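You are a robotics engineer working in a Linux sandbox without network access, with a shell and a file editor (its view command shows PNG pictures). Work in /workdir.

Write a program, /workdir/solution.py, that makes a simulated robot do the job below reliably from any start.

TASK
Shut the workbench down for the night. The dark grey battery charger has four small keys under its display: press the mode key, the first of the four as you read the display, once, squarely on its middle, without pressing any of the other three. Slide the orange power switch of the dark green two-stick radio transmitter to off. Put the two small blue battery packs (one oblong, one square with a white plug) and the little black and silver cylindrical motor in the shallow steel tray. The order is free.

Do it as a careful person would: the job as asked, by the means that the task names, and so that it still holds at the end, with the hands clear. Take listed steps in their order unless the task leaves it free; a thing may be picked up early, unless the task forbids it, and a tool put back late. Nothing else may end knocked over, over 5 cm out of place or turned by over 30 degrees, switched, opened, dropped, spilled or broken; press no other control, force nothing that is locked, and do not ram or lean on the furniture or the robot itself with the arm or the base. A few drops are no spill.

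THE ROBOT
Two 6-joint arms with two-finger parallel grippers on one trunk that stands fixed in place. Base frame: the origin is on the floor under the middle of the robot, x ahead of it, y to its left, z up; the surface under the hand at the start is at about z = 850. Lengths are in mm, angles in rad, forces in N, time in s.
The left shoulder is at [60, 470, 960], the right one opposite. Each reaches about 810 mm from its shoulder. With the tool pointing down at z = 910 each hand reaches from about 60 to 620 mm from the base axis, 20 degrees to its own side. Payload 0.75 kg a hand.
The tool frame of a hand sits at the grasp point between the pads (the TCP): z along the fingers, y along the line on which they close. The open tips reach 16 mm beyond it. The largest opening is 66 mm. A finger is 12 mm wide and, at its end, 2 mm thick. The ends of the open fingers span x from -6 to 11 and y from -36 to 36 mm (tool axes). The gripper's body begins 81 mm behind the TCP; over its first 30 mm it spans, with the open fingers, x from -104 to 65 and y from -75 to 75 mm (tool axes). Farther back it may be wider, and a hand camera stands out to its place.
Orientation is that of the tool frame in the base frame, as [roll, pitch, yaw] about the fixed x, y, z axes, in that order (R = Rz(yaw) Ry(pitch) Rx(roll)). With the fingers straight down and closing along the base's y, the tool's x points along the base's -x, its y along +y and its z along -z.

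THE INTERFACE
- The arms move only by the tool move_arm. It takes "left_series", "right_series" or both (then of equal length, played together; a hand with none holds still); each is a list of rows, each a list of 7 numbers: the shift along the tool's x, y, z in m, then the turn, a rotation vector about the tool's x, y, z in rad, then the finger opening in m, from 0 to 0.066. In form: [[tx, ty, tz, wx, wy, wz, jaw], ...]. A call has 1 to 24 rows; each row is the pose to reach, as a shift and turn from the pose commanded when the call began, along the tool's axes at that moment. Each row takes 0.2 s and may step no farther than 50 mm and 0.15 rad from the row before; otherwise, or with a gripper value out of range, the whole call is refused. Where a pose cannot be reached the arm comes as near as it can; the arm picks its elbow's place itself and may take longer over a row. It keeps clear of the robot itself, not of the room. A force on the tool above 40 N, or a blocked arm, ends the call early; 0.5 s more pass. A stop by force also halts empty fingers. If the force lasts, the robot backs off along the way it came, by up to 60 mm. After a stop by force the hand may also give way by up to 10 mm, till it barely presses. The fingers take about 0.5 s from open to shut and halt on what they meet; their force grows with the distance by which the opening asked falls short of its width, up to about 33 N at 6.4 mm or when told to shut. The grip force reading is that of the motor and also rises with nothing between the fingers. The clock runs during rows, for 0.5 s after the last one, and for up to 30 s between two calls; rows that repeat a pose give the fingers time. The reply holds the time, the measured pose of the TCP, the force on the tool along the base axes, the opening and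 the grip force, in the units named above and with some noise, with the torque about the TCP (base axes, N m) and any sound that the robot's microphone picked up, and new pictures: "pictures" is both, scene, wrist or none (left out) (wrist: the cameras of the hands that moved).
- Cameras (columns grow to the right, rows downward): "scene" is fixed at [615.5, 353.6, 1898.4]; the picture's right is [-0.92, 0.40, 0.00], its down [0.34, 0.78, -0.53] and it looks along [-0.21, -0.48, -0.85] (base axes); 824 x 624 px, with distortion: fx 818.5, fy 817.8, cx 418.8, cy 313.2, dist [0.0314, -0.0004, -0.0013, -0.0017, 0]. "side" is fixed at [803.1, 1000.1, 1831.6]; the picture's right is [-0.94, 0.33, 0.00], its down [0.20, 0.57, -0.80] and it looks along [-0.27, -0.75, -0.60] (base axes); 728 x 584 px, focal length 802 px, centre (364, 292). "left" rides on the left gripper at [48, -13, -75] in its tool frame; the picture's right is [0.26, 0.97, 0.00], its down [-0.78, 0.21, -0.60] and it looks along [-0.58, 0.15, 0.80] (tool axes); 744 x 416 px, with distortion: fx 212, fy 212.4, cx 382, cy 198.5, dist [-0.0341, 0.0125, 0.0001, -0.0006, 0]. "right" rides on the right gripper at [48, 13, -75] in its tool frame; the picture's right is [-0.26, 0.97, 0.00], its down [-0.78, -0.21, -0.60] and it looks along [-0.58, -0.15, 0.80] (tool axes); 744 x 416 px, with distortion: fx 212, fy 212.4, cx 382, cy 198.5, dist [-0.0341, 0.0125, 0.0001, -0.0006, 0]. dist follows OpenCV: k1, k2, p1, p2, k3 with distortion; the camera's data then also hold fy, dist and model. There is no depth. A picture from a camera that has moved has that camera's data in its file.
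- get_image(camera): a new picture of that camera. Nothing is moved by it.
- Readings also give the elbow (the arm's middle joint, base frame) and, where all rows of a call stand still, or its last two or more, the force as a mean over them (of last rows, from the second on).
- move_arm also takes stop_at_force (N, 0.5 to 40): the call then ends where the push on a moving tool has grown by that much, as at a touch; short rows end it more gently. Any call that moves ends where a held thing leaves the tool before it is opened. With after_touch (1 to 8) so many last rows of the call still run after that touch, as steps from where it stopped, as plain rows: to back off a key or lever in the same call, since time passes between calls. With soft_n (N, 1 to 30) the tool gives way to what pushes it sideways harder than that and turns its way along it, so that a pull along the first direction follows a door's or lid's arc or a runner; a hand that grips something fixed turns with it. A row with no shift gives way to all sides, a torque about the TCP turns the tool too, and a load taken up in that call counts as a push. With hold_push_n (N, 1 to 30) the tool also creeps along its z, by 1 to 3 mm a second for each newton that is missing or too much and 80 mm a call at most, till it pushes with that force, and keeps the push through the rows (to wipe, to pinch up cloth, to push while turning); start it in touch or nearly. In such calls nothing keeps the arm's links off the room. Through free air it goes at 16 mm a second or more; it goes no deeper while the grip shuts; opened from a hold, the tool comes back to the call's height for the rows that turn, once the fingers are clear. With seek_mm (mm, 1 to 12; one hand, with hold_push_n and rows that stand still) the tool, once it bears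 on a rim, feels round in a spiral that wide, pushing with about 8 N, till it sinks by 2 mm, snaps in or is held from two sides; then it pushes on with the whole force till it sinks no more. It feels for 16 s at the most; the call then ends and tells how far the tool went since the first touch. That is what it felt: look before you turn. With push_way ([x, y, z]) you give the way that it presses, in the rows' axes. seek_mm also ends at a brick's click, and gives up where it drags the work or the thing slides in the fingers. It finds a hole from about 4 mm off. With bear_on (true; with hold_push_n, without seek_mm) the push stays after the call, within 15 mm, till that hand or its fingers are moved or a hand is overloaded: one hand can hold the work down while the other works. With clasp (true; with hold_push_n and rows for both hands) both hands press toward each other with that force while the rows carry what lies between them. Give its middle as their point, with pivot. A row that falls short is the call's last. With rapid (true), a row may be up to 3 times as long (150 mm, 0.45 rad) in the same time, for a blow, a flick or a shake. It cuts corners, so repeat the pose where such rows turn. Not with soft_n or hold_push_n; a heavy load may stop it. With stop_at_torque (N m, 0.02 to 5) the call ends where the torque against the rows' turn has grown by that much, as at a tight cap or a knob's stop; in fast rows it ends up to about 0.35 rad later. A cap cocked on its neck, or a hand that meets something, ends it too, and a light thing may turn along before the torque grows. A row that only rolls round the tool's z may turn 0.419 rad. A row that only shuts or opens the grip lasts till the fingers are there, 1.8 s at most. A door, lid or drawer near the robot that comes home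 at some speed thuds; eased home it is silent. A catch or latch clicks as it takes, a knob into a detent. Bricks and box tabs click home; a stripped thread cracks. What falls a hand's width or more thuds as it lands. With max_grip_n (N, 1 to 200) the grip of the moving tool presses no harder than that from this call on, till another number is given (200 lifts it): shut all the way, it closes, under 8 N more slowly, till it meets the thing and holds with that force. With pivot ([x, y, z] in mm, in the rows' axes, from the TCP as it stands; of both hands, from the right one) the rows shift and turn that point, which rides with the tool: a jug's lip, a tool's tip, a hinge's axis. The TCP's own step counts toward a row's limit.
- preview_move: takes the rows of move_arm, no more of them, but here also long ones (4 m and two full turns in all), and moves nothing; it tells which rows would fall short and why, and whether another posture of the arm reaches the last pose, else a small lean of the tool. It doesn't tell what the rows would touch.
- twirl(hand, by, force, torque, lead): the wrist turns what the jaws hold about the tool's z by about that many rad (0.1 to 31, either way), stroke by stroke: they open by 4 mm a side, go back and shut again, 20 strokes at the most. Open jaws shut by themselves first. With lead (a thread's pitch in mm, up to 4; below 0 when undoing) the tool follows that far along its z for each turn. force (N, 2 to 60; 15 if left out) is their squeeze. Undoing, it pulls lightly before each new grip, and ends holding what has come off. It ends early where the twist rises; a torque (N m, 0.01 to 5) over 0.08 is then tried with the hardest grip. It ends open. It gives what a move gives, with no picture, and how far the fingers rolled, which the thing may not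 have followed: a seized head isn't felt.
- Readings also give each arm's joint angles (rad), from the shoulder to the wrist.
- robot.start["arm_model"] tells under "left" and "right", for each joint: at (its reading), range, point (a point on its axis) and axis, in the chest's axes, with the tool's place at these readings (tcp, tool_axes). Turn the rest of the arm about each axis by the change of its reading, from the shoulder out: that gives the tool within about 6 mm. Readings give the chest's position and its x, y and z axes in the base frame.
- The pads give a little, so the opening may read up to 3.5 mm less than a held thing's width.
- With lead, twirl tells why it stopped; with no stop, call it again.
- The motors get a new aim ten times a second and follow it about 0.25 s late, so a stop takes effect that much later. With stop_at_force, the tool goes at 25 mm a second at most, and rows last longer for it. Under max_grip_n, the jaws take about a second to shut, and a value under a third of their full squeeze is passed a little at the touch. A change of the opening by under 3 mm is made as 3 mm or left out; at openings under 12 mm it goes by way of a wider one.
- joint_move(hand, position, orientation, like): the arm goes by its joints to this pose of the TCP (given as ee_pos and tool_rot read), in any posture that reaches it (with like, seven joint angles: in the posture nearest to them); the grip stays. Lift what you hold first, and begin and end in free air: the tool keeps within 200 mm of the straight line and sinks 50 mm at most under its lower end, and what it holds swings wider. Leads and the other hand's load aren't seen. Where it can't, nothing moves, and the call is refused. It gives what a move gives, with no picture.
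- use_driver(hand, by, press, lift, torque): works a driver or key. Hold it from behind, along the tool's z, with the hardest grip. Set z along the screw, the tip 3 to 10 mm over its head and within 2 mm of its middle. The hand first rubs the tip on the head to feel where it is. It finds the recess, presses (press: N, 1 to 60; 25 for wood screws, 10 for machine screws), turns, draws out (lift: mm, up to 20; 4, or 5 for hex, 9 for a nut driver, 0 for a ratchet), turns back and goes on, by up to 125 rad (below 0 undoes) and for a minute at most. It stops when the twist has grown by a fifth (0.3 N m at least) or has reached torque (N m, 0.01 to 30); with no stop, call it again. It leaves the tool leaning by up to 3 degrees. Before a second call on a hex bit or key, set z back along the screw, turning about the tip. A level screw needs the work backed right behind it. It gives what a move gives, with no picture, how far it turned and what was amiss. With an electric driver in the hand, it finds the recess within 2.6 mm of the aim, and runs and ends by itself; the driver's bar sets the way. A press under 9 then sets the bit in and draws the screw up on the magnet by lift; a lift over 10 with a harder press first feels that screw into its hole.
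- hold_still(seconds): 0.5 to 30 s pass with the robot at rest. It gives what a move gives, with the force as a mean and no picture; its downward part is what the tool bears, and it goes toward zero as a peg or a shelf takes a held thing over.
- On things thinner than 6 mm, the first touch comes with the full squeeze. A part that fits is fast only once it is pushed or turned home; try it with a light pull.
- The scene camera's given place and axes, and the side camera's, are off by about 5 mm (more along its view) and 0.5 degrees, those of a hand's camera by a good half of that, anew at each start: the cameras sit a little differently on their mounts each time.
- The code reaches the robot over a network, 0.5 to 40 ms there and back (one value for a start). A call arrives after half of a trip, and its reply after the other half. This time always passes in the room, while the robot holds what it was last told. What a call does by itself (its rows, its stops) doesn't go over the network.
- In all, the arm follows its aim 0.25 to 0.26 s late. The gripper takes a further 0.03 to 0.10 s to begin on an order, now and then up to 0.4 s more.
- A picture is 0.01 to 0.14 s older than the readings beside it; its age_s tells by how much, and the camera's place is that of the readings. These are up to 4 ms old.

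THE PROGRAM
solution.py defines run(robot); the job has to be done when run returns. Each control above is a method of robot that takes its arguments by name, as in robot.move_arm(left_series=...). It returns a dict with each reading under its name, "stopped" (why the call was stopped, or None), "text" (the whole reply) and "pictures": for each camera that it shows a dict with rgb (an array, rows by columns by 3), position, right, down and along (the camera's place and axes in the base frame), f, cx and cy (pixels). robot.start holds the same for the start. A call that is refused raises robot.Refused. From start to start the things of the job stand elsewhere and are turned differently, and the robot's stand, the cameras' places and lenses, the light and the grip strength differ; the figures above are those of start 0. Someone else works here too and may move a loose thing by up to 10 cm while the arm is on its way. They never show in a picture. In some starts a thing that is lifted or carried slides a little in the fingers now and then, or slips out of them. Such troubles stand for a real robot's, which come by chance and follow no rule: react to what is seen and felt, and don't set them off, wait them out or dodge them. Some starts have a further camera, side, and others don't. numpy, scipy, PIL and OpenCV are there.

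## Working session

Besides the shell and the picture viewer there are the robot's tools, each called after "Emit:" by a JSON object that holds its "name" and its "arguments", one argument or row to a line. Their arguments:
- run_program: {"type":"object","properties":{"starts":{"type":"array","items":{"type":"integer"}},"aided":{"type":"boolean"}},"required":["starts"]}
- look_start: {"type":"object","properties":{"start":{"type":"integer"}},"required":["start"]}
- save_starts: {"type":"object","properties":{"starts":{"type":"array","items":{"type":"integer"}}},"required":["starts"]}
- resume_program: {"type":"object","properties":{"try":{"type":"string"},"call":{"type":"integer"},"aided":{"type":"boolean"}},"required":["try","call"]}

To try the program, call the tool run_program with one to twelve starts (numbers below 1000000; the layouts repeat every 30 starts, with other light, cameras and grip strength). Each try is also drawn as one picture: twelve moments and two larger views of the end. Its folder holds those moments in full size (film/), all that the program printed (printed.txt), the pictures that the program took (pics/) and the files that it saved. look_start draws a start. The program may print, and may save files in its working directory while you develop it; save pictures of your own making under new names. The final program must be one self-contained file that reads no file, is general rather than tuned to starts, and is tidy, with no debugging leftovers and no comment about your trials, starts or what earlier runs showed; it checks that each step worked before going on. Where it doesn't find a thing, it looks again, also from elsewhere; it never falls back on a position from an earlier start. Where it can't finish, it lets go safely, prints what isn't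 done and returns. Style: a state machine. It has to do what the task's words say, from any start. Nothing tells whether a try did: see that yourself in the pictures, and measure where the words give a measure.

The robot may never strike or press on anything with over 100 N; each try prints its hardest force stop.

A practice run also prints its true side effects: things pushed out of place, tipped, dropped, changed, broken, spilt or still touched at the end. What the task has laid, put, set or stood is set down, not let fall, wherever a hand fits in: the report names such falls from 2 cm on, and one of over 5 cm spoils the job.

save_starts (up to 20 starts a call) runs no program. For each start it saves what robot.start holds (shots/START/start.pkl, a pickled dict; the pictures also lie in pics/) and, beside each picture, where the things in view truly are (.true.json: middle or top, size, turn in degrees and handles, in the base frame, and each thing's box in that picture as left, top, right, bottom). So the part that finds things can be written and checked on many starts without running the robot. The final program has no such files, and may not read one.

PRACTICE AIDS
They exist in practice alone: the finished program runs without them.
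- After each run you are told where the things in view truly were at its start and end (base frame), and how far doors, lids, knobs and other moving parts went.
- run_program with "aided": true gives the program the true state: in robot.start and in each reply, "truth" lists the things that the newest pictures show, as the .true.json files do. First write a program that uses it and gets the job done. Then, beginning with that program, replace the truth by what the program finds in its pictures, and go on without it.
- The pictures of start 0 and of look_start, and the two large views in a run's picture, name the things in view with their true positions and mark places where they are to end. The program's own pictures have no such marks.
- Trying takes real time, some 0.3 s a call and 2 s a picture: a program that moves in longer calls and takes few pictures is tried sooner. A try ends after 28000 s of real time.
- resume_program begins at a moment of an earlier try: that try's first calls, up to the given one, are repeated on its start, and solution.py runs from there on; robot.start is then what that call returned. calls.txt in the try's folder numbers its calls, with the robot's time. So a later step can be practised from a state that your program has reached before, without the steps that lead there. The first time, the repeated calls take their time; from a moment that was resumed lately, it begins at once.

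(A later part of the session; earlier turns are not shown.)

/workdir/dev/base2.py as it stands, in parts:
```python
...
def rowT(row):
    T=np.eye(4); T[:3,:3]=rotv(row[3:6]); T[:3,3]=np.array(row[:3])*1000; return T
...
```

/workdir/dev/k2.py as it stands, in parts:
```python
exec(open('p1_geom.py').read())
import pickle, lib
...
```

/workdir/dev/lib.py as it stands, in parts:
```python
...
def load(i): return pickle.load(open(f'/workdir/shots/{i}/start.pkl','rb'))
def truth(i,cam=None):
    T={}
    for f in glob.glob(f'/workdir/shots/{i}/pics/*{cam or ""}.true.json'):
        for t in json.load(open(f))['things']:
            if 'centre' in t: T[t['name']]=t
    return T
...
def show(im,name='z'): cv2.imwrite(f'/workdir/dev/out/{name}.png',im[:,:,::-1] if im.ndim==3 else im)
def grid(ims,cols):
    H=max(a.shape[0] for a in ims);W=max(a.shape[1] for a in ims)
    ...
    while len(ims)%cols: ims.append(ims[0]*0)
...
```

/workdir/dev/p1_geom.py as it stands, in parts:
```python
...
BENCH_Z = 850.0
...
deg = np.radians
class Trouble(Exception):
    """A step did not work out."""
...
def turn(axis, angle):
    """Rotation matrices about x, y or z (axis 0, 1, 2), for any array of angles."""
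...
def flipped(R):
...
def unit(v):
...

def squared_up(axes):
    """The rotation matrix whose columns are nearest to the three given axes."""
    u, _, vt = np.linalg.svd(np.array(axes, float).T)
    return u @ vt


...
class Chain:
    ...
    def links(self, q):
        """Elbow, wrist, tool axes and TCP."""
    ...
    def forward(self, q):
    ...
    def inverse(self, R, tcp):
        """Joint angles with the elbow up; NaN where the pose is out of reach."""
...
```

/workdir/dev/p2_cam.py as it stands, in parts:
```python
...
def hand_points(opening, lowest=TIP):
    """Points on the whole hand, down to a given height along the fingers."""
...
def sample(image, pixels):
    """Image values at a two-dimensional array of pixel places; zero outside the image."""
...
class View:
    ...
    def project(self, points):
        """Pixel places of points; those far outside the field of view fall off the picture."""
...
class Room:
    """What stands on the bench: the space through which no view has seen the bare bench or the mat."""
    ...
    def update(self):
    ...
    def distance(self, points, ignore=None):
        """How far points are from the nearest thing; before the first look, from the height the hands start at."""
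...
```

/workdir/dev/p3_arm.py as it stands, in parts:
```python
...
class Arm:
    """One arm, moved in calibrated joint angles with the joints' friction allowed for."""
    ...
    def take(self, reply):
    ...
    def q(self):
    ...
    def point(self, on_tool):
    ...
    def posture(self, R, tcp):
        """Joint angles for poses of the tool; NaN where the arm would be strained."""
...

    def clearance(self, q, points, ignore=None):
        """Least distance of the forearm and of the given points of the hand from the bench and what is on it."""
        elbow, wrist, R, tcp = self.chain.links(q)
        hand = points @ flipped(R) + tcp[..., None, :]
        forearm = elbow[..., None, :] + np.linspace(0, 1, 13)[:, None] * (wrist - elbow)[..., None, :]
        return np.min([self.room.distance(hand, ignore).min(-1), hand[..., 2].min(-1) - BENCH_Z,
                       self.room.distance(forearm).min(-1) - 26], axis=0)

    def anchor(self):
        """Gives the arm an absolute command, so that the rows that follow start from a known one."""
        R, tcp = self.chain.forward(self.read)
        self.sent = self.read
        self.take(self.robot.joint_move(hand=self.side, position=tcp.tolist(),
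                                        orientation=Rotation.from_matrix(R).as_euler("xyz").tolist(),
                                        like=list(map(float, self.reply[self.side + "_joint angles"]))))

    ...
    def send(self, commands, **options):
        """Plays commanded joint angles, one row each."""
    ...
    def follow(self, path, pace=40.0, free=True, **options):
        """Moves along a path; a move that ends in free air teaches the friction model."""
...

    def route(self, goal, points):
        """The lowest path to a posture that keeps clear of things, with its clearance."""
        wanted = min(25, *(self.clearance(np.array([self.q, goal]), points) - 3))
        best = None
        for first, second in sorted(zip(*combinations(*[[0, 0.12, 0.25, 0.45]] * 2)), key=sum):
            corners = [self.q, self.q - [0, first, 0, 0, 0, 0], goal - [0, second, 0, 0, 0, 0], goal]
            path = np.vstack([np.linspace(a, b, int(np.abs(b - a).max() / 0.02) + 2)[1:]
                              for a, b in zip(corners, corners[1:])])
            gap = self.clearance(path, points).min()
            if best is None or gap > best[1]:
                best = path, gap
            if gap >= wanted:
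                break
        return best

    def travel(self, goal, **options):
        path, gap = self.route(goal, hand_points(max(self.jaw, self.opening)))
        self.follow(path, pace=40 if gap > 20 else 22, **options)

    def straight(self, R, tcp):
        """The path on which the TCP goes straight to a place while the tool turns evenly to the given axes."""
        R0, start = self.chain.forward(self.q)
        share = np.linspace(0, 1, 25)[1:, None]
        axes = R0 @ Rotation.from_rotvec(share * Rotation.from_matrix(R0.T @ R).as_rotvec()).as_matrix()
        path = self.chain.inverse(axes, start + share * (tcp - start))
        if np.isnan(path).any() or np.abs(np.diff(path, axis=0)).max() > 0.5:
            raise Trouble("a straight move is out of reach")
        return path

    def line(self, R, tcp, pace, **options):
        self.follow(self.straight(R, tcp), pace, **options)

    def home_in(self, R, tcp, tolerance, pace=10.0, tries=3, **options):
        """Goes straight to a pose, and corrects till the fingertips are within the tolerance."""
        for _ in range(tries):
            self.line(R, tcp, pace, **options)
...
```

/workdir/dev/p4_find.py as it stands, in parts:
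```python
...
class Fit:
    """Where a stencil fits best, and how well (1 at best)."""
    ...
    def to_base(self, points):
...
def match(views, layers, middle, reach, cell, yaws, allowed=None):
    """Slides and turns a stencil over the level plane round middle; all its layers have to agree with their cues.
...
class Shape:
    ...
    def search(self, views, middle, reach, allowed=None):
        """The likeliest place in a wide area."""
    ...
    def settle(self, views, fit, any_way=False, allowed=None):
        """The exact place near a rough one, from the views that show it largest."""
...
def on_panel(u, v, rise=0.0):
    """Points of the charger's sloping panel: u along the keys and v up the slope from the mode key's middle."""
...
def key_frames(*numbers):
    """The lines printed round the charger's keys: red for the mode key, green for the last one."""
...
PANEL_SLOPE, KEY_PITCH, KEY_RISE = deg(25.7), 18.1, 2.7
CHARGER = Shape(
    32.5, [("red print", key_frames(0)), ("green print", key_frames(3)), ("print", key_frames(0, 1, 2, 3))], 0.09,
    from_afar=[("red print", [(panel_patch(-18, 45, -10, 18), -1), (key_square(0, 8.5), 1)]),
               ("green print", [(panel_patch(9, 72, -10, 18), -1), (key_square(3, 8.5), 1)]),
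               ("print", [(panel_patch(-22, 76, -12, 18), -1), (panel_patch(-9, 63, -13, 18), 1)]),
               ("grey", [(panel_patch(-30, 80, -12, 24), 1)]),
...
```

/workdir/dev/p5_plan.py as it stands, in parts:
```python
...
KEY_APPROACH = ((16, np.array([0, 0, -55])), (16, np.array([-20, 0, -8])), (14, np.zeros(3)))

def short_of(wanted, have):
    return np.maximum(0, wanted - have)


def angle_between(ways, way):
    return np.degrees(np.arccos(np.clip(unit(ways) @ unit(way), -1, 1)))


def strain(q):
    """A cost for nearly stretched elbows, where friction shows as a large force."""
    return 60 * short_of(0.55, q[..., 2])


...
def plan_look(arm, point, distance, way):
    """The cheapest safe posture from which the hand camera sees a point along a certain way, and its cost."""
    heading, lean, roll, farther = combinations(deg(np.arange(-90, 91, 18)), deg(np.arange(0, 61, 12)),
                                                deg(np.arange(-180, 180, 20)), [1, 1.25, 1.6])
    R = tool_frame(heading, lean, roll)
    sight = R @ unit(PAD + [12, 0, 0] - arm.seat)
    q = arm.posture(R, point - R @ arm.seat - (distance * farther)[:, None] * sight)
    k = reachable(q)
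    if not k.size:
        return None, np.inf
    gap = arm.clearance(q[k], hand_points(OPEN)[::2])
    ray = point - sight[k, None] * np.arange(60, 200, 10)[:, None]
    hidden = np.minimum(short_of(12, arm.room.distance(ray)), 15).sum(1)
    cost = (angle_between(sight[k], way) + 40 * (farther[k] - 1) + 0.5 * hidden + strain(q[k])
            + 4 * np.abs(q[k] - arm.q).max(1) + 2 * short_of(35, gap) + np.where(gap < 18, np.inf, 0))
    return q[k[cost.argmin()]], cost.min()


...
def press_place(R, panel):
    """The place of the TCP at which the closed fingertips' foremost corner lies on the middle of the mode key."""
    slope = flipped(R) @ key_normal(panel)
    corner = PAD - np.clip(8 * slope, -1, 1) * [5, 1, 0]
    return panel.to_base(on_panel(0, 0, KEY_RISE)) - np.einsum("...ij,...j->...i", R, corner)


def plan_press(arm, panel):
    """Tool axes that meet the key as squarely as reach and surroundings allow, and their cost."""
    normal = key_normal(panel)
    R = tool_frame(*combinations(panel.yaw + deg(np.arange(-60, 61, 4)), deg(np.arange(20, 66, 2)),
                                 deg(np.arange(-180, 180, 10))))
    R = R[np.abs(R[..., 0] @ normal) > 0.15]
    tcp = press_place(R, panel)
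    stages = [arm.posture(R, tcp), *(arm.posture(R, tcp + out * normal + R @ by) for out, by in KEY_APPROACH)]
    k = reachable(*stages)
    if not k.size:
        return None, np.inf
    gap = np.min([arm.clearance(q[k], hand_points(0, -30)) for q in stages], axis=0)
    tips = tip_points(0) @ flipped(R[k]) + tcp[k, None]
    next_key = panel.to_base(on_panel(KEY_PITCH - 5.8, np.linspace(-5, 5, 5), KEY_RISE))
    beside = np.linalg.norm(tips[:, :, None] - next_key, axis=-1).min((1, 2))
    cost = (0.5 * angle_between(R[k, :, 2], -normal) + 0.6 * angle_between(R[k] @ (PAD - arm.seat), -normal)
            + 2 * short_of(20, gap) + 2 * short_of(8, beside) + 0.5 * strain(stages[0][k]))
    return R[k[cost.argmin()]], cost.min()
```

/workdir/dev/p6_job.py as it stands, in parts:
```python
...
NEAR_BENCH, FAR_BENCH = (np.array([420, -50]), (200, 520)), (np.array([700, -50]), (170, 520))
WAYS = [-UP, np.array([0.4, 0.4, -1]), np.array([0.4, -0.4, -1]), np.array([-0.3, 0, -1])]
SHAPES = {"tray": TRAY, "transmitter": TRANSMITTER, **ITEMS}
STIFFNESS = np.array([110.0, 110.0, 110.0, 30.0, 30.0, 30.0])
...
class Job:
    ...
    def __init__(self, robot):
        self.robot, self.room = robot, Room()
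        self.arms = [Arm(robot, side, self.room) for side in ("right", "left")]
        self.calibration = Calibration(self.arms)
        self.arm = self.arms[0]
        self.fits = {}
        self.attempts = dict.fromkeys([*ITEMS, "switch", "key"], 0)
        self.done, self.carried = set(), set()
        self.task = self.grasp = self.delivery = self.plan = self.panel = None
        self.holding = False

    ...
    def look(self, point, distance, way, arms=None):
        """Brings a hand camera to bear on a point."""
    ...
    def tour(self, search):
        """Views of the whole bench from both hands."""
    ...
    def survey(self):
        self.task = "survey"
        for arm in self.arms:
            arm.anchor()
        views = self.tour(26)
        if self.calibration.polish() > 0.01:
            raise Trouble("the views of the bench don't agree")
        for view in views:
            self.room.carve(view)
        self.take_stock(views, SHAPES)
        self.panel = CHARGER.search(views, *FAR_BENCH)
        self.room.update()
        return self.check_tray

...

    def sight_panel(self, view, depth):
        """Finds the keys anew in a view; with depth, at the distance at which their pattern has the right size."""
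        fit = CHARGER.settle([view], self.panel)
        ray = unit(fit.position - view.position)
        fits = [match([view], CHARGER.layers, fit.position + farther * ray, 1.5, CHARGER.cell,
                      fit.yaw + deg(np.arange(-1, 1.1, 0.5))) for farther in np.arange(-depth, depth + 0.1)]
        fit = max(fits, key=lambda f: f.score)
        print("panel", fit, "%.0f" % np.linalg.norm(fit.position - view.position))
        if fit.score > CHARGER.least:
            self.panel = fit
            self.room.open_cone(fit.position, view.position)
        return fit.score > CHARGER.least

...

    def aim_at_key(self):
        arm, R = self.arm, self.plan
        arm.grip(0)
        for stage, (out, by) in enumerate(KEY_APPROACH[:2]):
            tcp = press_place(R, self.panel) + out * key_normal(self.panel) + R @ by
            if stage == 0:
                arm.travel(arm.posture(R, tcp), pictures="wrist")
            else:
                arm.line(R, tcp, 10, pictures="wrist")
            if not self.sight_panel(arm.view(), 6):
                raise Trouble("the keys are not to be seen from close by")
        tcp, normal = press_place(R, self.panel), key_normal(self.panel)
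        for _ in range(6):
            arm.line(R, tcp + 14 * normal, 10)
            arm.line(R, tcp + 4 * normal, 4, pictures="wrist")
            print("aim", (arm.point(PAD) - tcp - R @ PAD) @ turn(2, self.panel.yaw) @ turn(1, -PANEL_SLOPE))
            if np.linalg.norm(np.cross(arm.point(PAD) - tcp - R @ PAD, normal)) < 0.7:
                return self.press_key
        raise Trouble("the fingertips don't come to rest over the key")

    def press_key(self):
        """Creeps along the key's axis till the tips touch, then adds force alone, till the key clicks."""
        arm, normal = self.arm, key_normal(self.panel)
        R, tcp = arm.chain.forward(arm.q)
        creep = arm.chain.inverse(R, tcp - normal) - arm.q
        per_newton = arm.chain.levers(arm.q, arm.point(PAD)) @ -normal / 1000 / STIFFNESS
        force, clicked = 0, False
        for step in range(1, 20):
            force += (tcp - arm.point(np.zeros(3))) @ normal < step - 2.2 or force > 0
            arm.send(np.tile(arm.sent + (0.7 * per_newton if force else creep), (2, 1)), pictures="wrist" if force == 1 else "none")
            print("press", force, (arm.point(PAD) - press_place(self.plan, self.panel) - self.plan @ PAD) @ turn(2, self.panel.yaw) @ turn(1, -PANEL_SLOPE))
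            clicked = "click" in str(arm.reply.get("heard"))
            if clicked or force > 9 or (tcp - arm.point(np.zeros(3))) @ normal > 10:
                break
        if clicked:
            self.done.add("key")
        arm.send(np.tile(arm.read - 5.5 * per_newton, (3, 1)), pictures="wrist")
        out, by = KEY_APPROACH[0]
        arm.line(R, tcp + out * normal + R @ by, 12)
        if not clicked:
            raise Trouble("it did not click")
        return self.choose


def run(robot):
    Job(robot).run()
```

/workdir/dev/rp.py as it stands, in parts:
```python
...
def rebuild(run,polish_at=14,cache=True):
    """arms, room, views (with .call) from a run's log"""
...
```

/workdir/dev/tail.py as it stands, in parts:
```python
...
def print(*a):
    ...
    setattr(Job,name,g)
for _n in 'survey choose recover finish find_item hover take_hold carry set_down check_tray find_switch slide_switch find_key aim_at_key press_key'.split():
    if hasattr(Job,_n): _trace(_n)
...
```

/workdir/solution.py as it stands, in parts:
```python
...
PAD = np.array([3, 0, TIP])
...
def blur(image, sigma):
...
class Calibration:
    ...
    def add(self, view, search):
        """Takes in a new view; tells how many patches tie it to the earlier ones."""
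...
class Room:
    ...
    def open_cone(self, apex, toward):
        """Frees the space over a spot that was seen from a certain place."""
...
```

Emit:
{"name": "run_program", "arguments": {
  "starts": [21,18,19],
  "aided": true
}}

```text
start 21: the program ran to its end; ended at 245 s after 57 calls; force stops 0; side effects: none; picture: runs/010_start21/film.png
truly, at the start (base frame, mm): charger mode key middle [759.0, -212.0, 883.0], slid to -0.0 (shut 0.0, open 1.0); radio power switch middle [498.0, 230.0, 892.0], slid to 10.0 (shut 0.0, open 10.0); flat battery pack middle [363.0, 24.0, 856.0], turned 5.0 degrees; steel parts tray top [512.0, 0.0, 852.0], turned -90.0 degrees; small battery pack middle [433.0, 54.0, 855.0], turned 123.0 degrees; brushless motor middle [488.0, -192.0, 858.0], turned 122.0 degrees; charger minus key middle [761.0, -230.0, 883.0], slid to -0.0 (shut 0.0, open 1.0); charger plus key middle [764.0, -248.0, 883.0], slid to -0.0 (shut 0.0, open 1.0); charger start key middle [766.0, -265.0, 883.0], slid to -0.0 (shut 0.0, open 1.0); steering stick middle [526.0, 184.0, 913.0], turned to 0.0 degrees (shut 0.0, open 25.0); radio transmitter middle [526.0, 230.0, 869.0], turned -90.0 degrees; throttle stick middle [526.0, 276.0, 913.0], turned to -0.0 degrees (shut 0.0, open 25.0); steel parts tray middle [512.0, 0.0, 860.0], turned -90.0 degrees; front left wheel middle [581.0, -382.0, 938.0], turned to -0.0 degrees (shut 0.0, open 360.0)
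truly, at the end (base frame, mm): charger mode key middle [759.0, -212.0, 883.0], slid to -0.0 (shut 0.0, open 1.0); radio power switch middle [498.0, 230.0, 892.0], slid to 10.0 (shut 0.0, open 10.0); flat battery pack middle [363.0, 24.0, 856.0], turned 5.0 degrees; steel parts tray top [512.0, 0.0, 852.0], turned -90.0 degrees; small battery pack middle [433.0, 54.0, 855.0], turned 123.0 degrees; brushless motor middle [488.0, -192.0, 858.0], turned 122.0 degrees; charger minus key middle [761.0, -230.0, 883.0], slid to -0.0 (shut 0.0, open 1.0); charger plus key middle [764.0, -248.0, 883.0], slid to -0.0 (shut 0.0, open 1.0); charger start key middle [766.0, -265.0, 883.0], slid to -0.0 (shut 0.0, open 1.0); steering stick middle [526.0, 184.0, 913.0], turned to 0.0 degrees (shut 0.0, open 25.0); throttle stick middle [526.0, 276.0, 913.0], turned to -0.0 degrees (shut 0.0, open 25.0); radio transmitter middle [526.0, 230.0, 869.0], turned -90.0 degrees; cleaning brush middle [672.0, 300.0, 867.0], turned -10.0 degrees; steel parts tray middle [512.0, 0.0, 860.0], turned -90.0 degrees; sponge middle [802.0, 300.0, 866.0]; pickup body shell middle [689.0, 455.0, 888.0], turned -90.0 degrees
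truly, parts that move: charger mode key slides from 0 (shut) to 1 (open) mm: -0 at the start, -0 to -0 on the way, -0 at the end; radio power switch slides from 0 (shut) to 10 (open) mm: 10 at the start, 10 to 10 on the way, 10 at the end; charger minus key slides from 0 (shut) to 1 (open) mm: -0 at the start, -0 to -0 on the way, -0 at the end; charger plus key slides from 0 (shut) to 1 (open) mm: -0 at the start, -0 to -0 on the way, -0 at the end; charger start key slides from 0 (shut) to 1 (open) mm: -0 at the start, -0 to -0 on the way, -0 at the end; steering stick turns from 0 (shut) to 25 (open) degrees: 0 at the start, 0 to 0 on the way, 0 at the end; throttle stick turns from 0 (shut) to 25 (open) degrees: -0 at the start, -0 to -0 on the way, -0 at the end; front left wheel turns from 0 (shut) to 360 (open) degrees: -0 at the start, -0 to -0 on the way, -0 at the end
[20] in tray {}
[23] panel [514.  171.2 882.5] 115 0.03 264
[24] panel [529.8 164.5 882.5] 97 0.03 220
[25] panel [521.2 146.2 882.5] 100 0.02 173
[26] panel [554.8 172.8 882.5] 132 0.03 245
[27] panel [554.8 159.8 882.5] 146 0.02 229
[27] key: the keys are not to be seen
[29] panel [547.2 189.8 882.5] 153 0.02 262
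[30] panel [568.  178.8 882.5] 152 0.01 212
[31] panel [567.  174.5 882.5] 156 0.01 181
[32] panel [550.8 190.5 882.5] 133 0.02 236
[33] panel [560.  192.2 882.5] 140 0.01 229
[33] key: the keys are not to be seen
[53] panel [514.5 170.  882.5] 105 0.02 263
[54] panel [529.8 164.5 882.5] 95 0.03 213
[55] panel [509.8 152.  882.5] 102 0.02 177
[56] panel [557.  178.  882.5] 146 0.03 258
[57] panel [554.2 158.  882.5] 148 0.02 234
[57] key: the keys are not to be seen
[57] Traceback (most recent call last):
  File "solution.py", line 1439, in run
    try: j.run()
         ~~~~~^^
  File "solution.py", line 1062, in run
    state = state()
  File "solution.py", line 1432, in g
    if STATE['n']>MAXREC: raise KeyError('dev abort')
                          ^^^^^^^^^^^^^^^^^^^^^^^^^^^
KeyError: 'dev abort'

[57] cpu 92

start 18: the program ran to its end; ended at 280 s after 77 calls; force stops 0; side effects: wheel front right is still touched; picture: runs/010_start18/film.png
truly, at the start (base frame, mm): charger mode key middle [809.0, -312.0, 883.0], slid to -0.0 (shut 0.0, open 1.0); radio power switch middle [456.0, 64.0, 892.0], slid to 10.0 (shut 0.0, open 10.0); flat battery pack middle [496.0, -271.0, 856.0], turned -15.0 degrees; steel parts tray top [470.0, -166.0, 852.0], turned -90.0 degrees; small battery pack middle [313.0, -83.0, 855.0], turned 179.0 degrees; brushless motor middle [369.0, -276.0, 858.0], turned -72.0 degrees; charger minus key middle [811.0, -330.0, 883.0], slid to -0.0 (shut 0.0, open 1.0); charger plus key middle [814.0, -348.0, 883.0], slid to -0.0 (shut 0.0, open 1.0); charger start key middle [816.0, -365.0, 883.0], slid to -0.0 (shut 0.0, open 1.0); steering stick middle [484.0, 18.0, 913.0], turned to 0.0 degrees (shut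 0.0, open 25.0); throttle stick middle [484.0, 110.0, 913.0], turned to -0.0 degrees (shut 0.0, open 25.0); radio transmitter middle [484.0, 64.0, 869.0], turned -90.0 degrees; steel parts tray middle [470.0, -166.0, 860.0], turned -90.0 degrees; cleaning brush middle [630.0, 134.0, 867.0], turned -10.0 degrees
truly, at the end (base frame, mm): charger mode key middle [809.0, -312.0, 883.0], slid to -0.0 (shut 0.0, open 1.0); radio power switch middle [456.0, 64.0, 892.0], slid to 10.0 (shut 0.0, open 10.0); flat battery pack middle [496.0, -271.0, 856.0], turned -15.0 degrees; steel parts tray top [470.0, -166.0, 852.0], turned -90.0 degrees; small battery pack middle [313.0, -83.0, 855.0], turned 179.0 degrees; brushless motor middle [369.0, -276.0, 858.0], turned -72.0 degrees; charger minus key middle [811.0, -330.0, 883.0], slid to -0.0 (shut 0.0, open 1.0); charger plus key middle [814.0, -348.0, 883.0], slid to -0.0 (shut 0.0, open 1.0); charger start key middle [816.0, -365.0, 883.0], slid to -0.0 (shut 0.0, open 1.0); crawler battery socket middle [729.0, -391.0, 948.0], turned 92.0 degrees; rear right wheel middle [782.0, -376.0, 966.0], turned to -24.9 degrees (shut 0.0, open 360.0); cream pack plug middle [735.0, -356.0, 1010.0], turned 98.0 degrees; battery strap middle [721.0, -367.0, 1003.0], turned to 180.0 degrees (shut 0.0, open 180.0); cream pack balance plug middle [702.0, -375.0, 988.0], turned -33.0 degrees; controller lead middle [732.0, -397.0, 971.0]; controller lead middle [727.0, -397.0, 971.0]
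truly, parts that move: charger mode key slides from 0 (shut) to 1 (open) mm: -0 at the start, -0 to -0 on the way, -0 at the end; radio power switch slides from 0 (shut) to 10 (open) mm: 10 at the start, 10 to 10 on the way, 10 at the end; charger minus key slides from 0 (shut) to 1 (open) mm: -0 at the start, -0 to -0 on the way, -0 at the end; charger plus key slides from 0 (shut) to 1 (open) mm: -0 at the start, -0 to -0 on the way, -0 at the end; charger start key slides from 0 (shut) to 1 (open) mm: -0 at the start, -0 to -0 on the way, -0 at the end; steering stick turns from 0 (shut) to 25 (open) degrees: 0 at the start, 0 to 0 on the way, 0 at the end; throttle stick turns from 0 (shut) to 25 (open) degrees: -0 at the start, -0 to -0 on the way, -0 at the end; steering tie rod turns from 0 (shut) to 30 (open) degrees: -0 at the start, -0 to -0 on the way, -0 at the end
[20] in tray {}
[21] panel [ 813.  -303.8  882.5] 10 0.08 330
[22] panel [ 813.  -303.8  882.5] 6 0.06 355
[23] panel [ 813.  -304.2  882.5] 12 0.07 303
[24] panel [ 813.5 -303.8  882.5] 9 0.06 305
[25] panel [ 813.8 -304.   882.5] 10 0.07 308
[25] key: the keys are not to be seen
[27] panel [ 813.8 -303.8  882.5] 11 0.09 339
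[28] panel [ 816.2 -305.2  882.5] 8 0.08 276
[29] panel [ 814.2 -304.8  882.5] 10 0.07 299
[30] panel [ 814.  -304.5  882.5] 11 0.07 299
[31] panel [ 815.5 -305.   882.5] 7 0.07 299
[31] key: the keys are not to be seen
[52] panel [ 815.5 -305.2  882.5] 10 0.08 272
[53] panel [ 815.  -305.   882.5] 9 0.08 281
[54] panel [ 815.5 -304.8  882.5] 5 0.09 307
[55] panel [ 814.  -303.8  882.5] 10 0.07 379
[57] panel [ 816.5 -305.   882.5] 10 0.08 295
[57] press cost 73.80714634023633
[60] panel [ 814.5 -304.8  884. ] 8 0.23 175
[61] panel [ 813.7 -305.1  884. ] 9 0.28 131
[63] aim [-0.6 -0.1  3.8]
[64] press 0 [0.2 0.6 3.3]
[65] press 0 [0.4 0.7 3.3]
[66] press 1 [0.3 0.7 3. ]
[67] press 2 [0.1 0.9 3. ]
[68] press 3 [0.2 0.9 3.1]
[69] press 4 [0.4 1.  3. ]
[70] press 5 [0.5 1.  3.2]
[71] press 6 [0.2 0.7 3. ]
[72] press 7 [0.3 0.5 3. ]
[73] press 8 [0.1 0.4 3.1]
[74] press 9 [0.  0.7 2.4]
[75] press 10 [-0.   0.7  2.8]
[77] key: it did not click
[77] Traceback (most recent call last):
  File "solution.py", line 1439, in run
    try: j.run()
         ~~~~~^^
  File "solution.py", line 1062, in run
    state = state()
  File "solution.py", line 1432, in g
    if STATE['n']>MAXREC: raise KeyError('dev abort')
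                          ^^^^^^^^^^^^^^^^^^^^^^^^^^^
KeyError: 'dev abort'

[77] cpu 99

start 19: the program ran to its end; ended at 172 s after 44 calls; force stops 0; side effects: none; picture: runs/010_start19/film.png
truly, at the start (base frame, mm): charger mode key middle [759.0, -362.0, 883.0], slid to -0.0 (shut 0.0, open 1.0); radio power switch middle [406.0, 116.0, 892.0], slid to 10.0 (shut 0.0, open 10.0); flat battery pack middle [310.0, -54.0, 856.0], turned -15.0 degrees; steel parts tray top [420.0, -114.0, 852.0], turned -90.0 degrees; small battery pack middle [276.0, 1.0, 855.0], turned 169.0 degrees; brushless motor middle [503.0, -187.0, 858.0], turned 11.0 degrees; charger minus key middle [761.0, -380.0, 883.0], slid to -0.0 (shut 0.0, open 1.0); charger plus key middle [764.0, -398.0, 883.0], slid to -0.0 (shut 0.0, open 1.0); charger start key middle [766.0, -415.0, 883.0], slid to -0.0 (shut 0.0, open 1.0); steering stick middle [434.0, 70.0, 913.0], turned to 0.0 degrees (shut 0.0, open 25.0); throttle stick middle [434.0, 162.0, 913.0], turned to -0.0 degrees (shut 0.0, open 25.0); radio transmitter middle [434.0, 116.0, 869.0], turned -90.0 degrees; steel parts tray middle [420.0, -114.0, 860.0], turned -90.0 degrees; cleaning brush middle [580.0, 186.0, 867.0], turned -10.0 degrees; front left wheel middle [581.0, -532.0, 938.0], turned to -0.0 degrees (shut 0.0, open 360.0); steering tie rod middle [566.0, -482.0, 957.0], turned to -0.0 degrees (shut 0.0, open 30.0)
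truly, at the end (base frame, mm): charger mode key middle [759.0, -362.0, 883.0], slid to -0.0 (shut 0.0, open 1.0); radio power switch middle [406.0, 116.0, 892.0], slid to 10.0 (shut 0.0, open 10.0); flat battery pack middle [310.0, -54.0, 856.0], turned -15.0 degrees; steel parts tray top [420.0, -114.0, 852.0], turned -90.0 degrees; small battery pack middle [276.0, 1.0, 855.0], turned 169.0 degrees; brushless motor middle [503.0, -187.0, 858.0], turned 11.0 degrees; charger minus key middle [761.0, -380.0, 883.0], slid to -0.0 (shut 0.0, open 1.0); charger plus key middle [764.0, -398.0, 883.0], slid to -0.0 (shut 0.0, open 1.0); charger start key middle [766.0, -415.0, 883.0], slid to -0.0 (shut 0.0, open 1.0); steering tie rod middle [564.0, -484.0, 957.0], turned to -0.0 degrees (shut 0.0, open 30.0); front left wheel middle [580.0, -533.0, 938.0], turned to -0.0 degrees (shut 0.0, open 360.0); left steering knuckle middle [580.0, -523.0, 941.0], turned to 0.0 degrees (shut 0.0, open 28.0); right steering knuckle middle [579.0, -442.0, 963.0], turned to 0.0 degrees (shut 0.0, open 28.0); front right wheel middle [578.0, -431.0, 966.0], turned to -0.0 degrees (shut 0.0, open 360.0); charge lead socket middle [594.0, -634.0, 857.0], turned 47.0 degrees; motor lead middle [593.0, -587.0, 856.0], turned -90.0 degrees
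truly, parts that move: charger mode key slides from 0 (shut) to 1 (open) mm: -0 at the start, -0 to 1.1 on the way, -0 at the end; radio power switch slides from 0 (shut) to 10 (open) mm: 10 at the start, 10 to 10 on the way, 10 at the end; charger minus key slides from 0 (shut) to 1 (open) mm: -0 at the start, -0 to -0 on the way, -0 at the end; charger plus key slides from 0 (shut) to 1 (open) mm: -0 at the start, -0 to -0 on the way, -0 at the end; charger start key slides from 0 (shut) to 1 (open) mm: -0 at the start, -0 to -0 on the way, -0 at the end; steering stick turns from 0 (shut) to 25 (open) degrees: 0 at the start, 0 to 0 on the way, 0 at the end; throttle stick turns from 0 (shut) to 25 (open) degrees: -0 at the start, -0 to -0 on the way, -0 at the end; front left wheel turns from 0 (shut) to 360 (open) degrees: -0 at the start, -0 to -0 on the way, -0 at the end
[20] in tray {}
[22] panel [ 764.  -361.2  882.5] 11 0.09 332
[23] panel [ 764.5 -362.   882.5] 11 0.08 272
[24] panel [ 764.  -361.   882.5] 10 0.11 293
[25] panel [ 765.5 -361.8  882.5] 10 0.10 289
[26] panel [ 764.8 -362.   882.5] 11 0.09 289
[26] press cost 69.79882152162101
[29] panel [ 763.1 -360.2  884.2] 8 0.24 172
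[30] panel [ 762.1 -360.3  885.1] 9 0.29 125
[32] aim [-0.8  0.2  3.4]
[34] aim [0.2 0.3 3.1]
[35] press 0 [0.3 0.8 1.7]
[36] press 0 [0.4 0.8 1.8]
[37] press 0 [-0.5  0.7 -0. ]
[38] press 0 [ 0.3  1.  -0.3]
[39] press 0 [ 0.5  1.1 -0.3]
[40] heard: click
[40] press 1 [ 0.3  0.8 -1.6]
[44] The workbench is shut down.
[44] cpu 73
```

```bash
cd /workdir/dev; cat > n9.py <<'E'
from rp import *
import model
from scipy.spatial import cKDTree
ims=[]; pics=[]
for run in sys.argv[1:]:
    arms,room,V,TT,log,ST=rebuild(run); ev=[e for e in ST['ev'] if e[1]=='aim_at_key'][0]; e=ev[3]; panel=Fit(*e['panel']); R=e['plan']; A=arms['right']; A.error=e['err'][0]
    room.free=np.unpackbits(ST['free']).reshape(Room.SHAPE)>0; room.hidden[:]=5; room.update(); K=panel.position; tree=cKDTree(np.vstack(model.CAR)+K)
    tcp=press_place(R,panel); q=A.posture(R,tcp); el,w,_,_=A.chain.links(q); H=hand_points(0,-30)@R.T+tcp; F=np.linspace(el,w,30)
    print(run,'z',R[:,2].round(2).tolist(),'x',R[:,0].round(2).tolist(),'hull hand %.0f fore %.0f | model hand %.0f fore %.0f'%(room.distance(H).min(),room.distance(F).min()-26,tree.query(H)[0].min(),tree.query(F)[0].min()-26),hand_points(0,-30)[tree.query(H)[0].argmin()],hand_points(0,-30)[room.distance(H).argmin()])
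    for z in (900,930,960,990):
        X,Y=np.meshgrid(K[0]+np.arange(60,-300,-1.5),K[1]+np.arange(160,-200,-1.5),indexing='ij'); d=room.distance(np.stack([X,Y,X*0+z],-1)); im=np.dstack([np.where(d<0,130,255)]*3).astype('u1')
        for C,c,t in ((np.vstack(model.CAR),(255,0,0),4),(np.vstack([H,F])-K,(0,0,255),15)):
            C=C[(np.abs(C[:,2]+K[2]-z)<t)&(C[:,0]>-298)]; im[((60-C[:,0])/1.5).astype(int),((160-C[:,1])/1.5).astype(int)]=c
        cv2.circle(im,(107,40),3,(0,200,0),-1); im[-1]=0; im[:,-1]=0; ims.append(im)
    pics+=[cv2.resize(v.rgb,(320,179),interpolation=cv2.INTER_AREA) for v in V if v.call<=ev[0]][-3:]
show(np.vstack([grid(ims,4),grid(pics,3)]))
E
python n9.py 010_start18 010_start19
```

```text
010_start18 z [0.88, -0.05, -0.47] x [0.46, 0.32, 0.83] hull hand -2 fore -11 | model hand 2 fore 38 [-19.  75. -73.] [ 19.  75. -73.]
010_start19 z [0.69, -0.32, -0.64] x [0.65, -0.11, 0.75] hull hand -2 fore 2 | model hand 18 fore 85 [ 33.  55. -99.] [ 19.   56.2 -86. ]
```

View /workdir/dev/out/z.png

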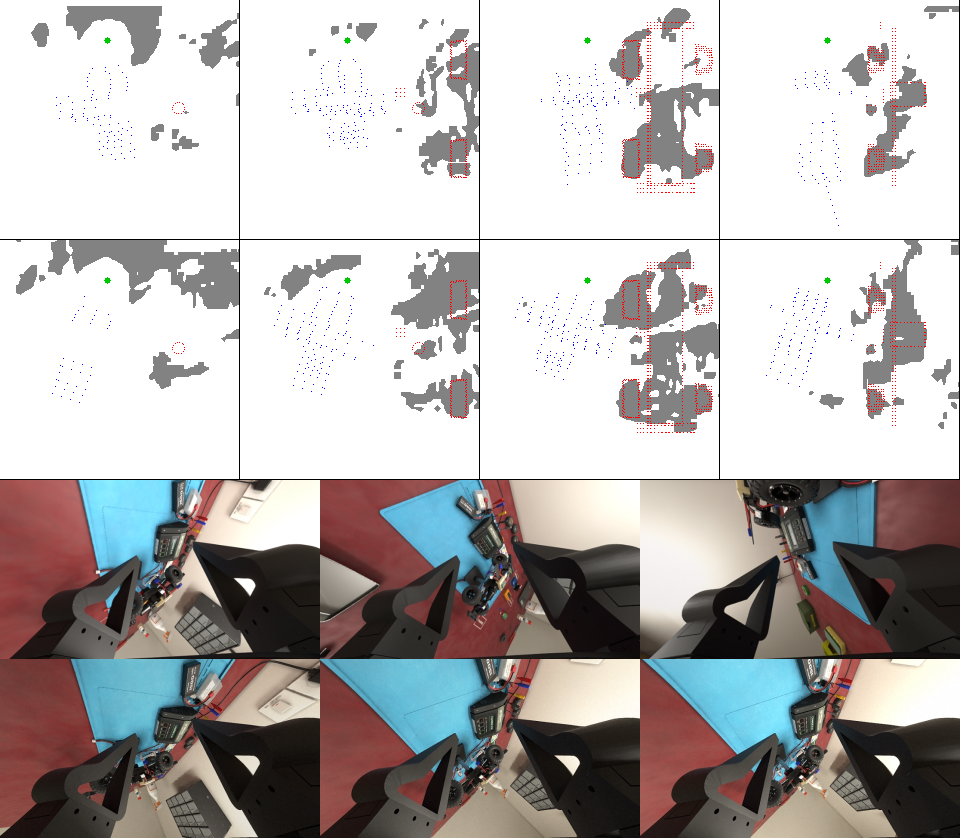

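```bash
cd /workdir/dev; cat > gap.py <<'E'
import sys,pickle,glob,lib,model
for f in sorted(glob.glob('/workdir/dev/p[1-3]_*.py')): exec(open(f).read())
from scipy.spatial import cKDTree
np.set_printoptions(precision=0,suppress=True,linewidth=190)
def check(run,lim=12):
    log,ST=pickle.load(open(f'/workdir/runs/{run}/log.pkl','rb'))
    class Rb: start=log[0][2]
    A=Arm(Rb,'right',Room()); A.error=ST['err'][0]; e=ST['ev'][-1][3]
    K=np.array(lib.truth(int(run.split('start')[1])%30)['charger mode key']['centre']); 
    if e['panel'] and np.linalg.norm(e['panel'][0]-K)<20: K=e['panel'][0]
    tree=cKDTree(np.vstack(model.CAR)+K); out=[]
    for i,(n,kw,r) in enumerate(log[1:],1):
        if 'right_ee_pos' not in r: continue
        q0=A.read; A.take(r)
        if 'right_series' not in kw: continue
        rows=np.array(kw['right_series']); T=[lib.rowT(x) for x in rows]; R1,p1=A.chain.forward(A.read); E=np.eye(4); E[:3,:3]=R1; E[:3,3]=p1
        B=E@np.linalg.inv(T[-1]); T=np.array([B@t for t in T]); q=A.chain.inverse(T[:,:3,:3],T[:,:3,3]); q=q[~np.isnan(q).any(1)]; q=np.vstack([q0,q]); q=np.vstack([q,(q[1:]+q[:-1])/2])+A.error[:6]
        el,w,R,p=A.chain.links(q); H=hand_points(A.opening); P=H@flipped(R)+p[:,None]; F=el[:,None]+np.linspace(0,1,25)[:,None]*(w-el)[:,None]
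        d=tree.query(P,distance_upper_bound=60)[0]; f=tree.query(F,distance_upper_bound=90)[0].min()-26
        if min(d.min(),f)<lim: j=np.unravel_index(d.argmin(),d.shape); out.append('%d%s:%.0f/%.0f%s'%(i,[e[1] for e in ST['ev'] if e[0]<i][-1][:4],d.min(),f,H[j[1]]))
    print(run,*out[:8])
if __name__=='__main__':
    for r in sys.argv[1:]: check(r)
E
python gap.py 010_start18 010_start19 009_start2 009_start19 009_start21 009_start25
```

```text
010_start18 60aim_:1/inf[-19.  75. -99.] 61aim_:1/39[-33.  55. -95.] 62aim_:1/36[  0.  75. -73.] 63aim_:2/39[-19.  75. -73.] 64pres:2/40[-19.  75. -73.] 65pres:2/40[-19.  75. -73.] 66pres:2/40[-19.  75. -73.] 67pres:2/40[-19.  75. -73.]
010_start19 31aim_:8/inf[ 33.  55. -99.] 32aim_:8/inf[ 33.  55. -99.] 42pres:7/inf[ 19.  75. -73.] 43fini:1/inf[  1.  13. -14.]
009_start2 52hove:12/inf[  8. -13.  16.] 57take:8/inf[ 64. -23. -72.] 58take:8/inf[ 64. -23. -72.] 59take:8/inf[ 64. -23. -72.] 60carr:9/inf[ 27. -34. -59.] 87aim_:9/inf[-19.  75. -99.] 88aim_:9/inf[-19.  75. -99.] 89aim_:12/inf[ 19.  75. -99.]
009_start19
009_start21
009_start25 89find:8/inf[ 8. 33. 16.]
```

```bash
cd /workdir/dev; cat > n10.py <<'E'
from rp import *
ims=[]; run=sys.argv[1]
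arms,room,V,TT,log,ST=rebuild(run); ev=[e for e in ST['ev'] if e[1]=='press_key'][-1]; e=ev[3]; panel=Fit(*e['panel']); a=[e for e in ST['ev'] if e[1]=='aim_at_key'][-1][0]
U,W=np.meshgrid(np.arange(-20,75,.3),np.arange(50,-15,-.3))
for v in V:
    if v.call>a:
        im=(255*(sample(v.rgb,v.project(panel.to_base(on_panel(U,W))))/255)**.7).astype('u1'); cv2.putText(im,str(v.call),(3,15),0,.5,(255,255,0),1); cv2.circle(im,(67,167),2,(0,255,0),-1); ims.append(im)
show(grid(ims[:9],3))
print([(i,r.get('heard'),[t['now'] for t in r.get('truth',[]) if t['name']=='charger mode key']) for i,(n,k,r) in enumerate(log) if i>ev[0]])
E
python n10.py 010_start19
```

```text
[(35, None, [-0.0]), (36, None, [-0.0]), (37, None, [-0.0]), (38, None, [-0.0]), (39, None, [-0.0]), (40, 'click', [1.1]), (41, None, [-0.0]), (42, None, [-0.0]), (43, None, [-0.0]), (44, None, [-0.0])]
```

View /workdir/dev/out/z.png

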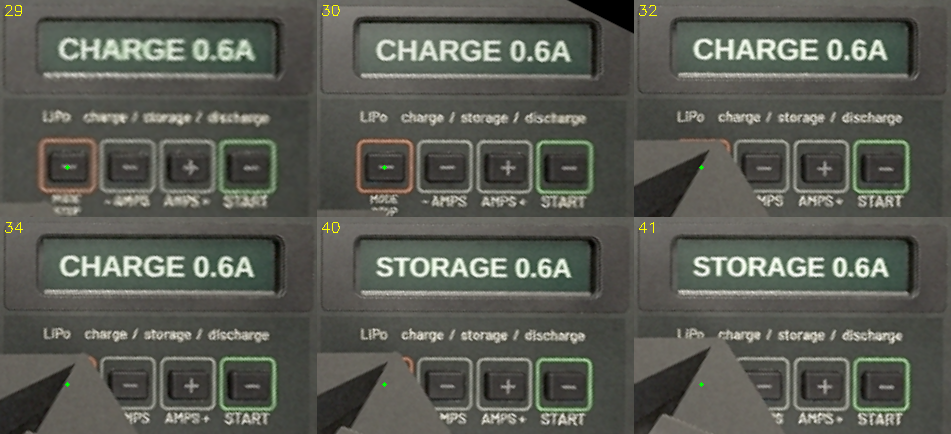

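```bash
cd /workdir/dev; python - <<'E'
s=open('p3_arm.py').read()
i=s.index('    def clearance'); j=s.index('    def anchor')
s=s[:i]+'''    def gaps(self, q, points, ignore=None):
        """How far the given points of the hand, and points of the forearm, are from the bench and what is on it."""
        elbow, wrist, R, tcp = self.chain.links(q)
        hand = points @ flipped(R) + tcp[..., None, :]
        forearm = elbow[..., None, :] + np.linspace(0, 1, 21)[:, None] * (wrist - elbow)[..., None, :]
        return np.concatenate([np.minimum(self.room.distance(hand, ignore), hand[..., 2] - BENCH_Z),
                               self.room.distance(forearm) - 26], axis=-1)

    def clearance(self, q, points, ignore=None):
        return self.gaps(q, points, ignore).min(-1)

    def crowding(self, q, points, ignore=None):
        """A cost that grows with every point that comes near something; about the worst shortfall from 25 mm."""
        return np.cbrt((short_of(25, self.gaps(q, points, ignore)) ** 3).sum(-1))

'''+s[j:]
i=s.index('    def route'); j=s.index('    def straight')
s=s[:i]+'''    def travel(self, goal, **options):
        """Goes to a posture by the least crowded of some paths that rise and swing aside at either end."""
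        points = hand_points(max(self.jaw, self.opening))

        def leg(start, end):
            path = np.linspace(start, end, int(np.abs((end - start) * [1, 1, 0.7, 0.3, 0.3, 0.2]).max() / 0.015) + 2)[1:]
            return path, (self.crowding(path, points) ** 3).sum() + 3 * len(path)

        detours = np.array([(0, 0), (0, 0.12), (0, 0.28), (0, 0.45), (0.1, 0.15), (-0.1, 0.15), (0.16, 0.3), (-0.16, 0.3)])
        detours = np.pad(detours * [1, -1], ((0, 0), (0, 4)))
        outs, ins = [leg(self.q, self.q + by) for by in detours], [leg(goal + by, goal) for by in detours]
        best, lowest = None, np.inf
        for a, b in sorted(np.ndindex(len(outs), len(ins)), key=lambda pair: outs[pair[0]][1] + ins[pair[1]][1]):
            if outs[a][1] + ins[b][1] < lowest:
                legs = outs[a], leg(self.q + detours[a], goal + detours[b]), ins[b]
                if (cost := sum(part[1] for part in legs)) < lowest:
                    best, lowest = np.vstack([part[0] for part in legs]), cost
        self.follow(best, pace=40 if self.clearance(best, points).min() > 20 else 20, **options)

'''+s[j:]
open('p3_arm.py','w').write(s)
s=open('p1_geom.py').read()
s=s.replace('''def squared_up(''','''def short_of(wanted, have):
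    return np.maximum(0, wanted - have)


def angle_between(ways, way):
    """In degrees."""
    return np.degrees(np.arccos(np.clip(unit(ways) @ unit(way), -1, 1)))


def squared_up(''')
open('p1_geom.py','w').write(s)
s=open('p5_plan.py').read()
i=s.index('def short_of'); j=s.index('def strain')
s=s[:i]+s[j:]
s=s.replace("np.clip(8 * slope, -1, 1) * [5, 1, 0]","np.clip(8 * slope, -1, 1) * [4.5, 1, 0]")
s=s.replace("    gap = np.min([arm.clearance(q[k], hand_points(0, -30)) for q in stages], axis=0)\n","    crowding = np.max([arm.crowding(q[k], hand_points(0, -40)) for q in stages], axis=0)\n")
s=s.replace("+ 2 * short_of(20, gap) + 2 * short_of(8, beside)","+ 1.5 * crowding + 2 * short_of(8, beside)")
s=s.replace('''    hidden = np.minimum(short_of(12, arm.room.distance(ray)), 15).sum(1)
    cost = (angle_between(sight[k], way) + 40 * (farther[k] - 1) + 0.5 * hidden + strain(q[k])''','''    hidden = np.minimum(short_of(8, arm.room.distance(ray)), 12).sum(1)
    cost = (angle_between(sight[k], way) + 40 * (farther[k] - 1) + 0.25 * hidden + 0.5 * strain(q[k])''')
open('p5_plan.py','w').write(s)
s=open('p6_job.py').read()
i=s.index('    def sight_panel'); j=s.index('    def aim_at_key')
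s=s[:i]+'''    def seek_charger(self, views):
        def allowed(places):
            near = [np.linalg.norm((places - fit.position)[..., :2], axis=-1) < 130 for fit in self.fits.values()]
            near += [np.linalg.norm((places - place)[..., :2], axis=-1) < 40 for place in self.not_charger]
            return ~np.any(near, axis=0)
        self.panel = CHARGER.search(views, *FAR_BENCH, allowed)

    def sight_panel(self, view, depth, least):
        """Finds the keys anew in a view; with depth, at the distance at which their pattern has the right size."""
        fit = CHARGER.settle([view], self.panel)
        ray = unit(fit.position - view.position)
        fits = [match([view], CHARGER.layers, fit.position + farther * ray, 1.5, CHARGER.cell,
                      fit.yaw + deg(np.arange(-1, 1.1, 0.5))) for farther in np.arange(-depth, depth + 0.1)]
        fit = max(fits, key=lambda f: f.score)
        print("panel", fit, "%.0f" % np.linalg.norm(fit.position - view.position))
        if fit.score > least:
            self.panel = fit
            self.room.open_cone(fit.position, view.position)
        return fit.score > least

    def display(self, view):
        """What the charger's display shows, as seen from straight above it."""
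        u, v = np.meshgrid(np.arange(-6, 61, 0.5), np.arange(29, 42, 0.5))
        text = sample(view.rgb[..., 1], view.project(self.panel.to_base(on_panel(u, v))))
        return blur(text, 1) - blur(text, 5)

    def find_key(self):
        """Sees the keys from near by, and the room in front of them from above."""
        arm = min(self.arms, key=lambda a: np.linalg.norm(a.chain.shoulder - self.panel.position))
        seen = False
        for target, way in CHARGER_LOOKS:
            view = self.look(self.panel.to_base(target), 200, turn(2, self.panel.yaw) @ way, [arm])
            if not seen:
                self.panel = max(self.panel, CHARGER.search([view], self.panel.position, 60), key=lambda f: f.score)
            seen |= self.sight_panel(view, 0, CHARGER.least)
            self.room.update()
        if not seen:
            self.not_charger.append(self.panel.position)
            self.seek_charger(self.tour(8))
            raise Trouble("the keys are not to be seen")
        self.plan, cost = plan_press(arm, self.panel)
        print("press cost", cost)
        if np.isinf(cost):
            raise Trouble("it is out of reach")
        return self.aim_at_key

'''+s[j:]
s=s.replace("self.sight_panel(arm.view(), 6)","self.sight_panel(arm.view(), 6, 2.5 * CHARGER.least)")
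s=s.replace("self.panel = CHARGER.search(views, *FAR_BENCH)\n        self.room.update()","self.seek_charger(views)\n        self.room.update()")
s=s.replace("        self.fits = {}\n","        self.fits, self.not_charger = {}, []\n")
s=s.replace('''SHAPES = {''','''# What to look at, and along which way, in the charger's own axes.
CHARGER_LOOKS = [((0, 0, 0), (0.5, -0.2, -0.8)), ((-70, -10, -30), (0, -0.1, -1)), ((-70, 0, -30), (0, 0.4, -1)),
                 ((-60, 0, 0), (0.3, 0, -1))]
SHAPES = {''')
i=s.index('        force, clicked = 0, False'); j=s.index('def run(robot)')
s=s[:i]+'''        before, force = self.display(arm.view()), 0
        for step in range(1, 20):
            sunk = (tcp - arm.point(np.zeros(3))) @ normal
            if self.clicked() or force > 9 or sunk > 10:
                break
            force += force > 0 or sunk < step - 3
            arm.send(np.tile(arm.sent + (0.7 * per_newton if force else creep), (2, 1)))
        print("press", step, force, (arm.point(PAD) - press_place(self.plan, self.panel) - self.plan @ PAD) @ turn(2, self.panel.yaw) @ turn(1, -PANEL_SLOPE))
        clicked = self.clicked()
        arm.send(np.tile(arm.read - 5.5 * per_newton, (3, 1)), pictures="wrist")
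        alike = cv2.matchTemplate(self.display(arm.view()), before[3:-3, 3:-3], cv2.TM_CCOEFF_NORMED).max()
        print("alike", alike)
        if clicked or self.clicked() or alike < 0.7:
            self.done.add("key")
        for out, by in KEY_APPROACH[::-2]:
            arm.line(R, press_place(self.plan, self.panel) + out * normal + R @ by, 12)
        if "key" not in self.done:
            raise Trouble("it neither clicked nor changed the display")
        return self.choose

    def clicked(self):
        return "click" in str(self.arm.reply.get("heard"))


'''+s[j:]
open('p6_job.py','w').write(s)
s=open('p4_find.py').read()
s=s.replace("key_frames(0, 1, 2, 3))], 0.09,","key_frames(0, 1, 2, 3))], 0.05,")
open('p4_find.py','w').write(s)
E
./mk; sed -i "s/^SKIP=\[\]/SKIP=[*ITEMS,'switch']/" ../solution.py
```

```text
(no output)
```

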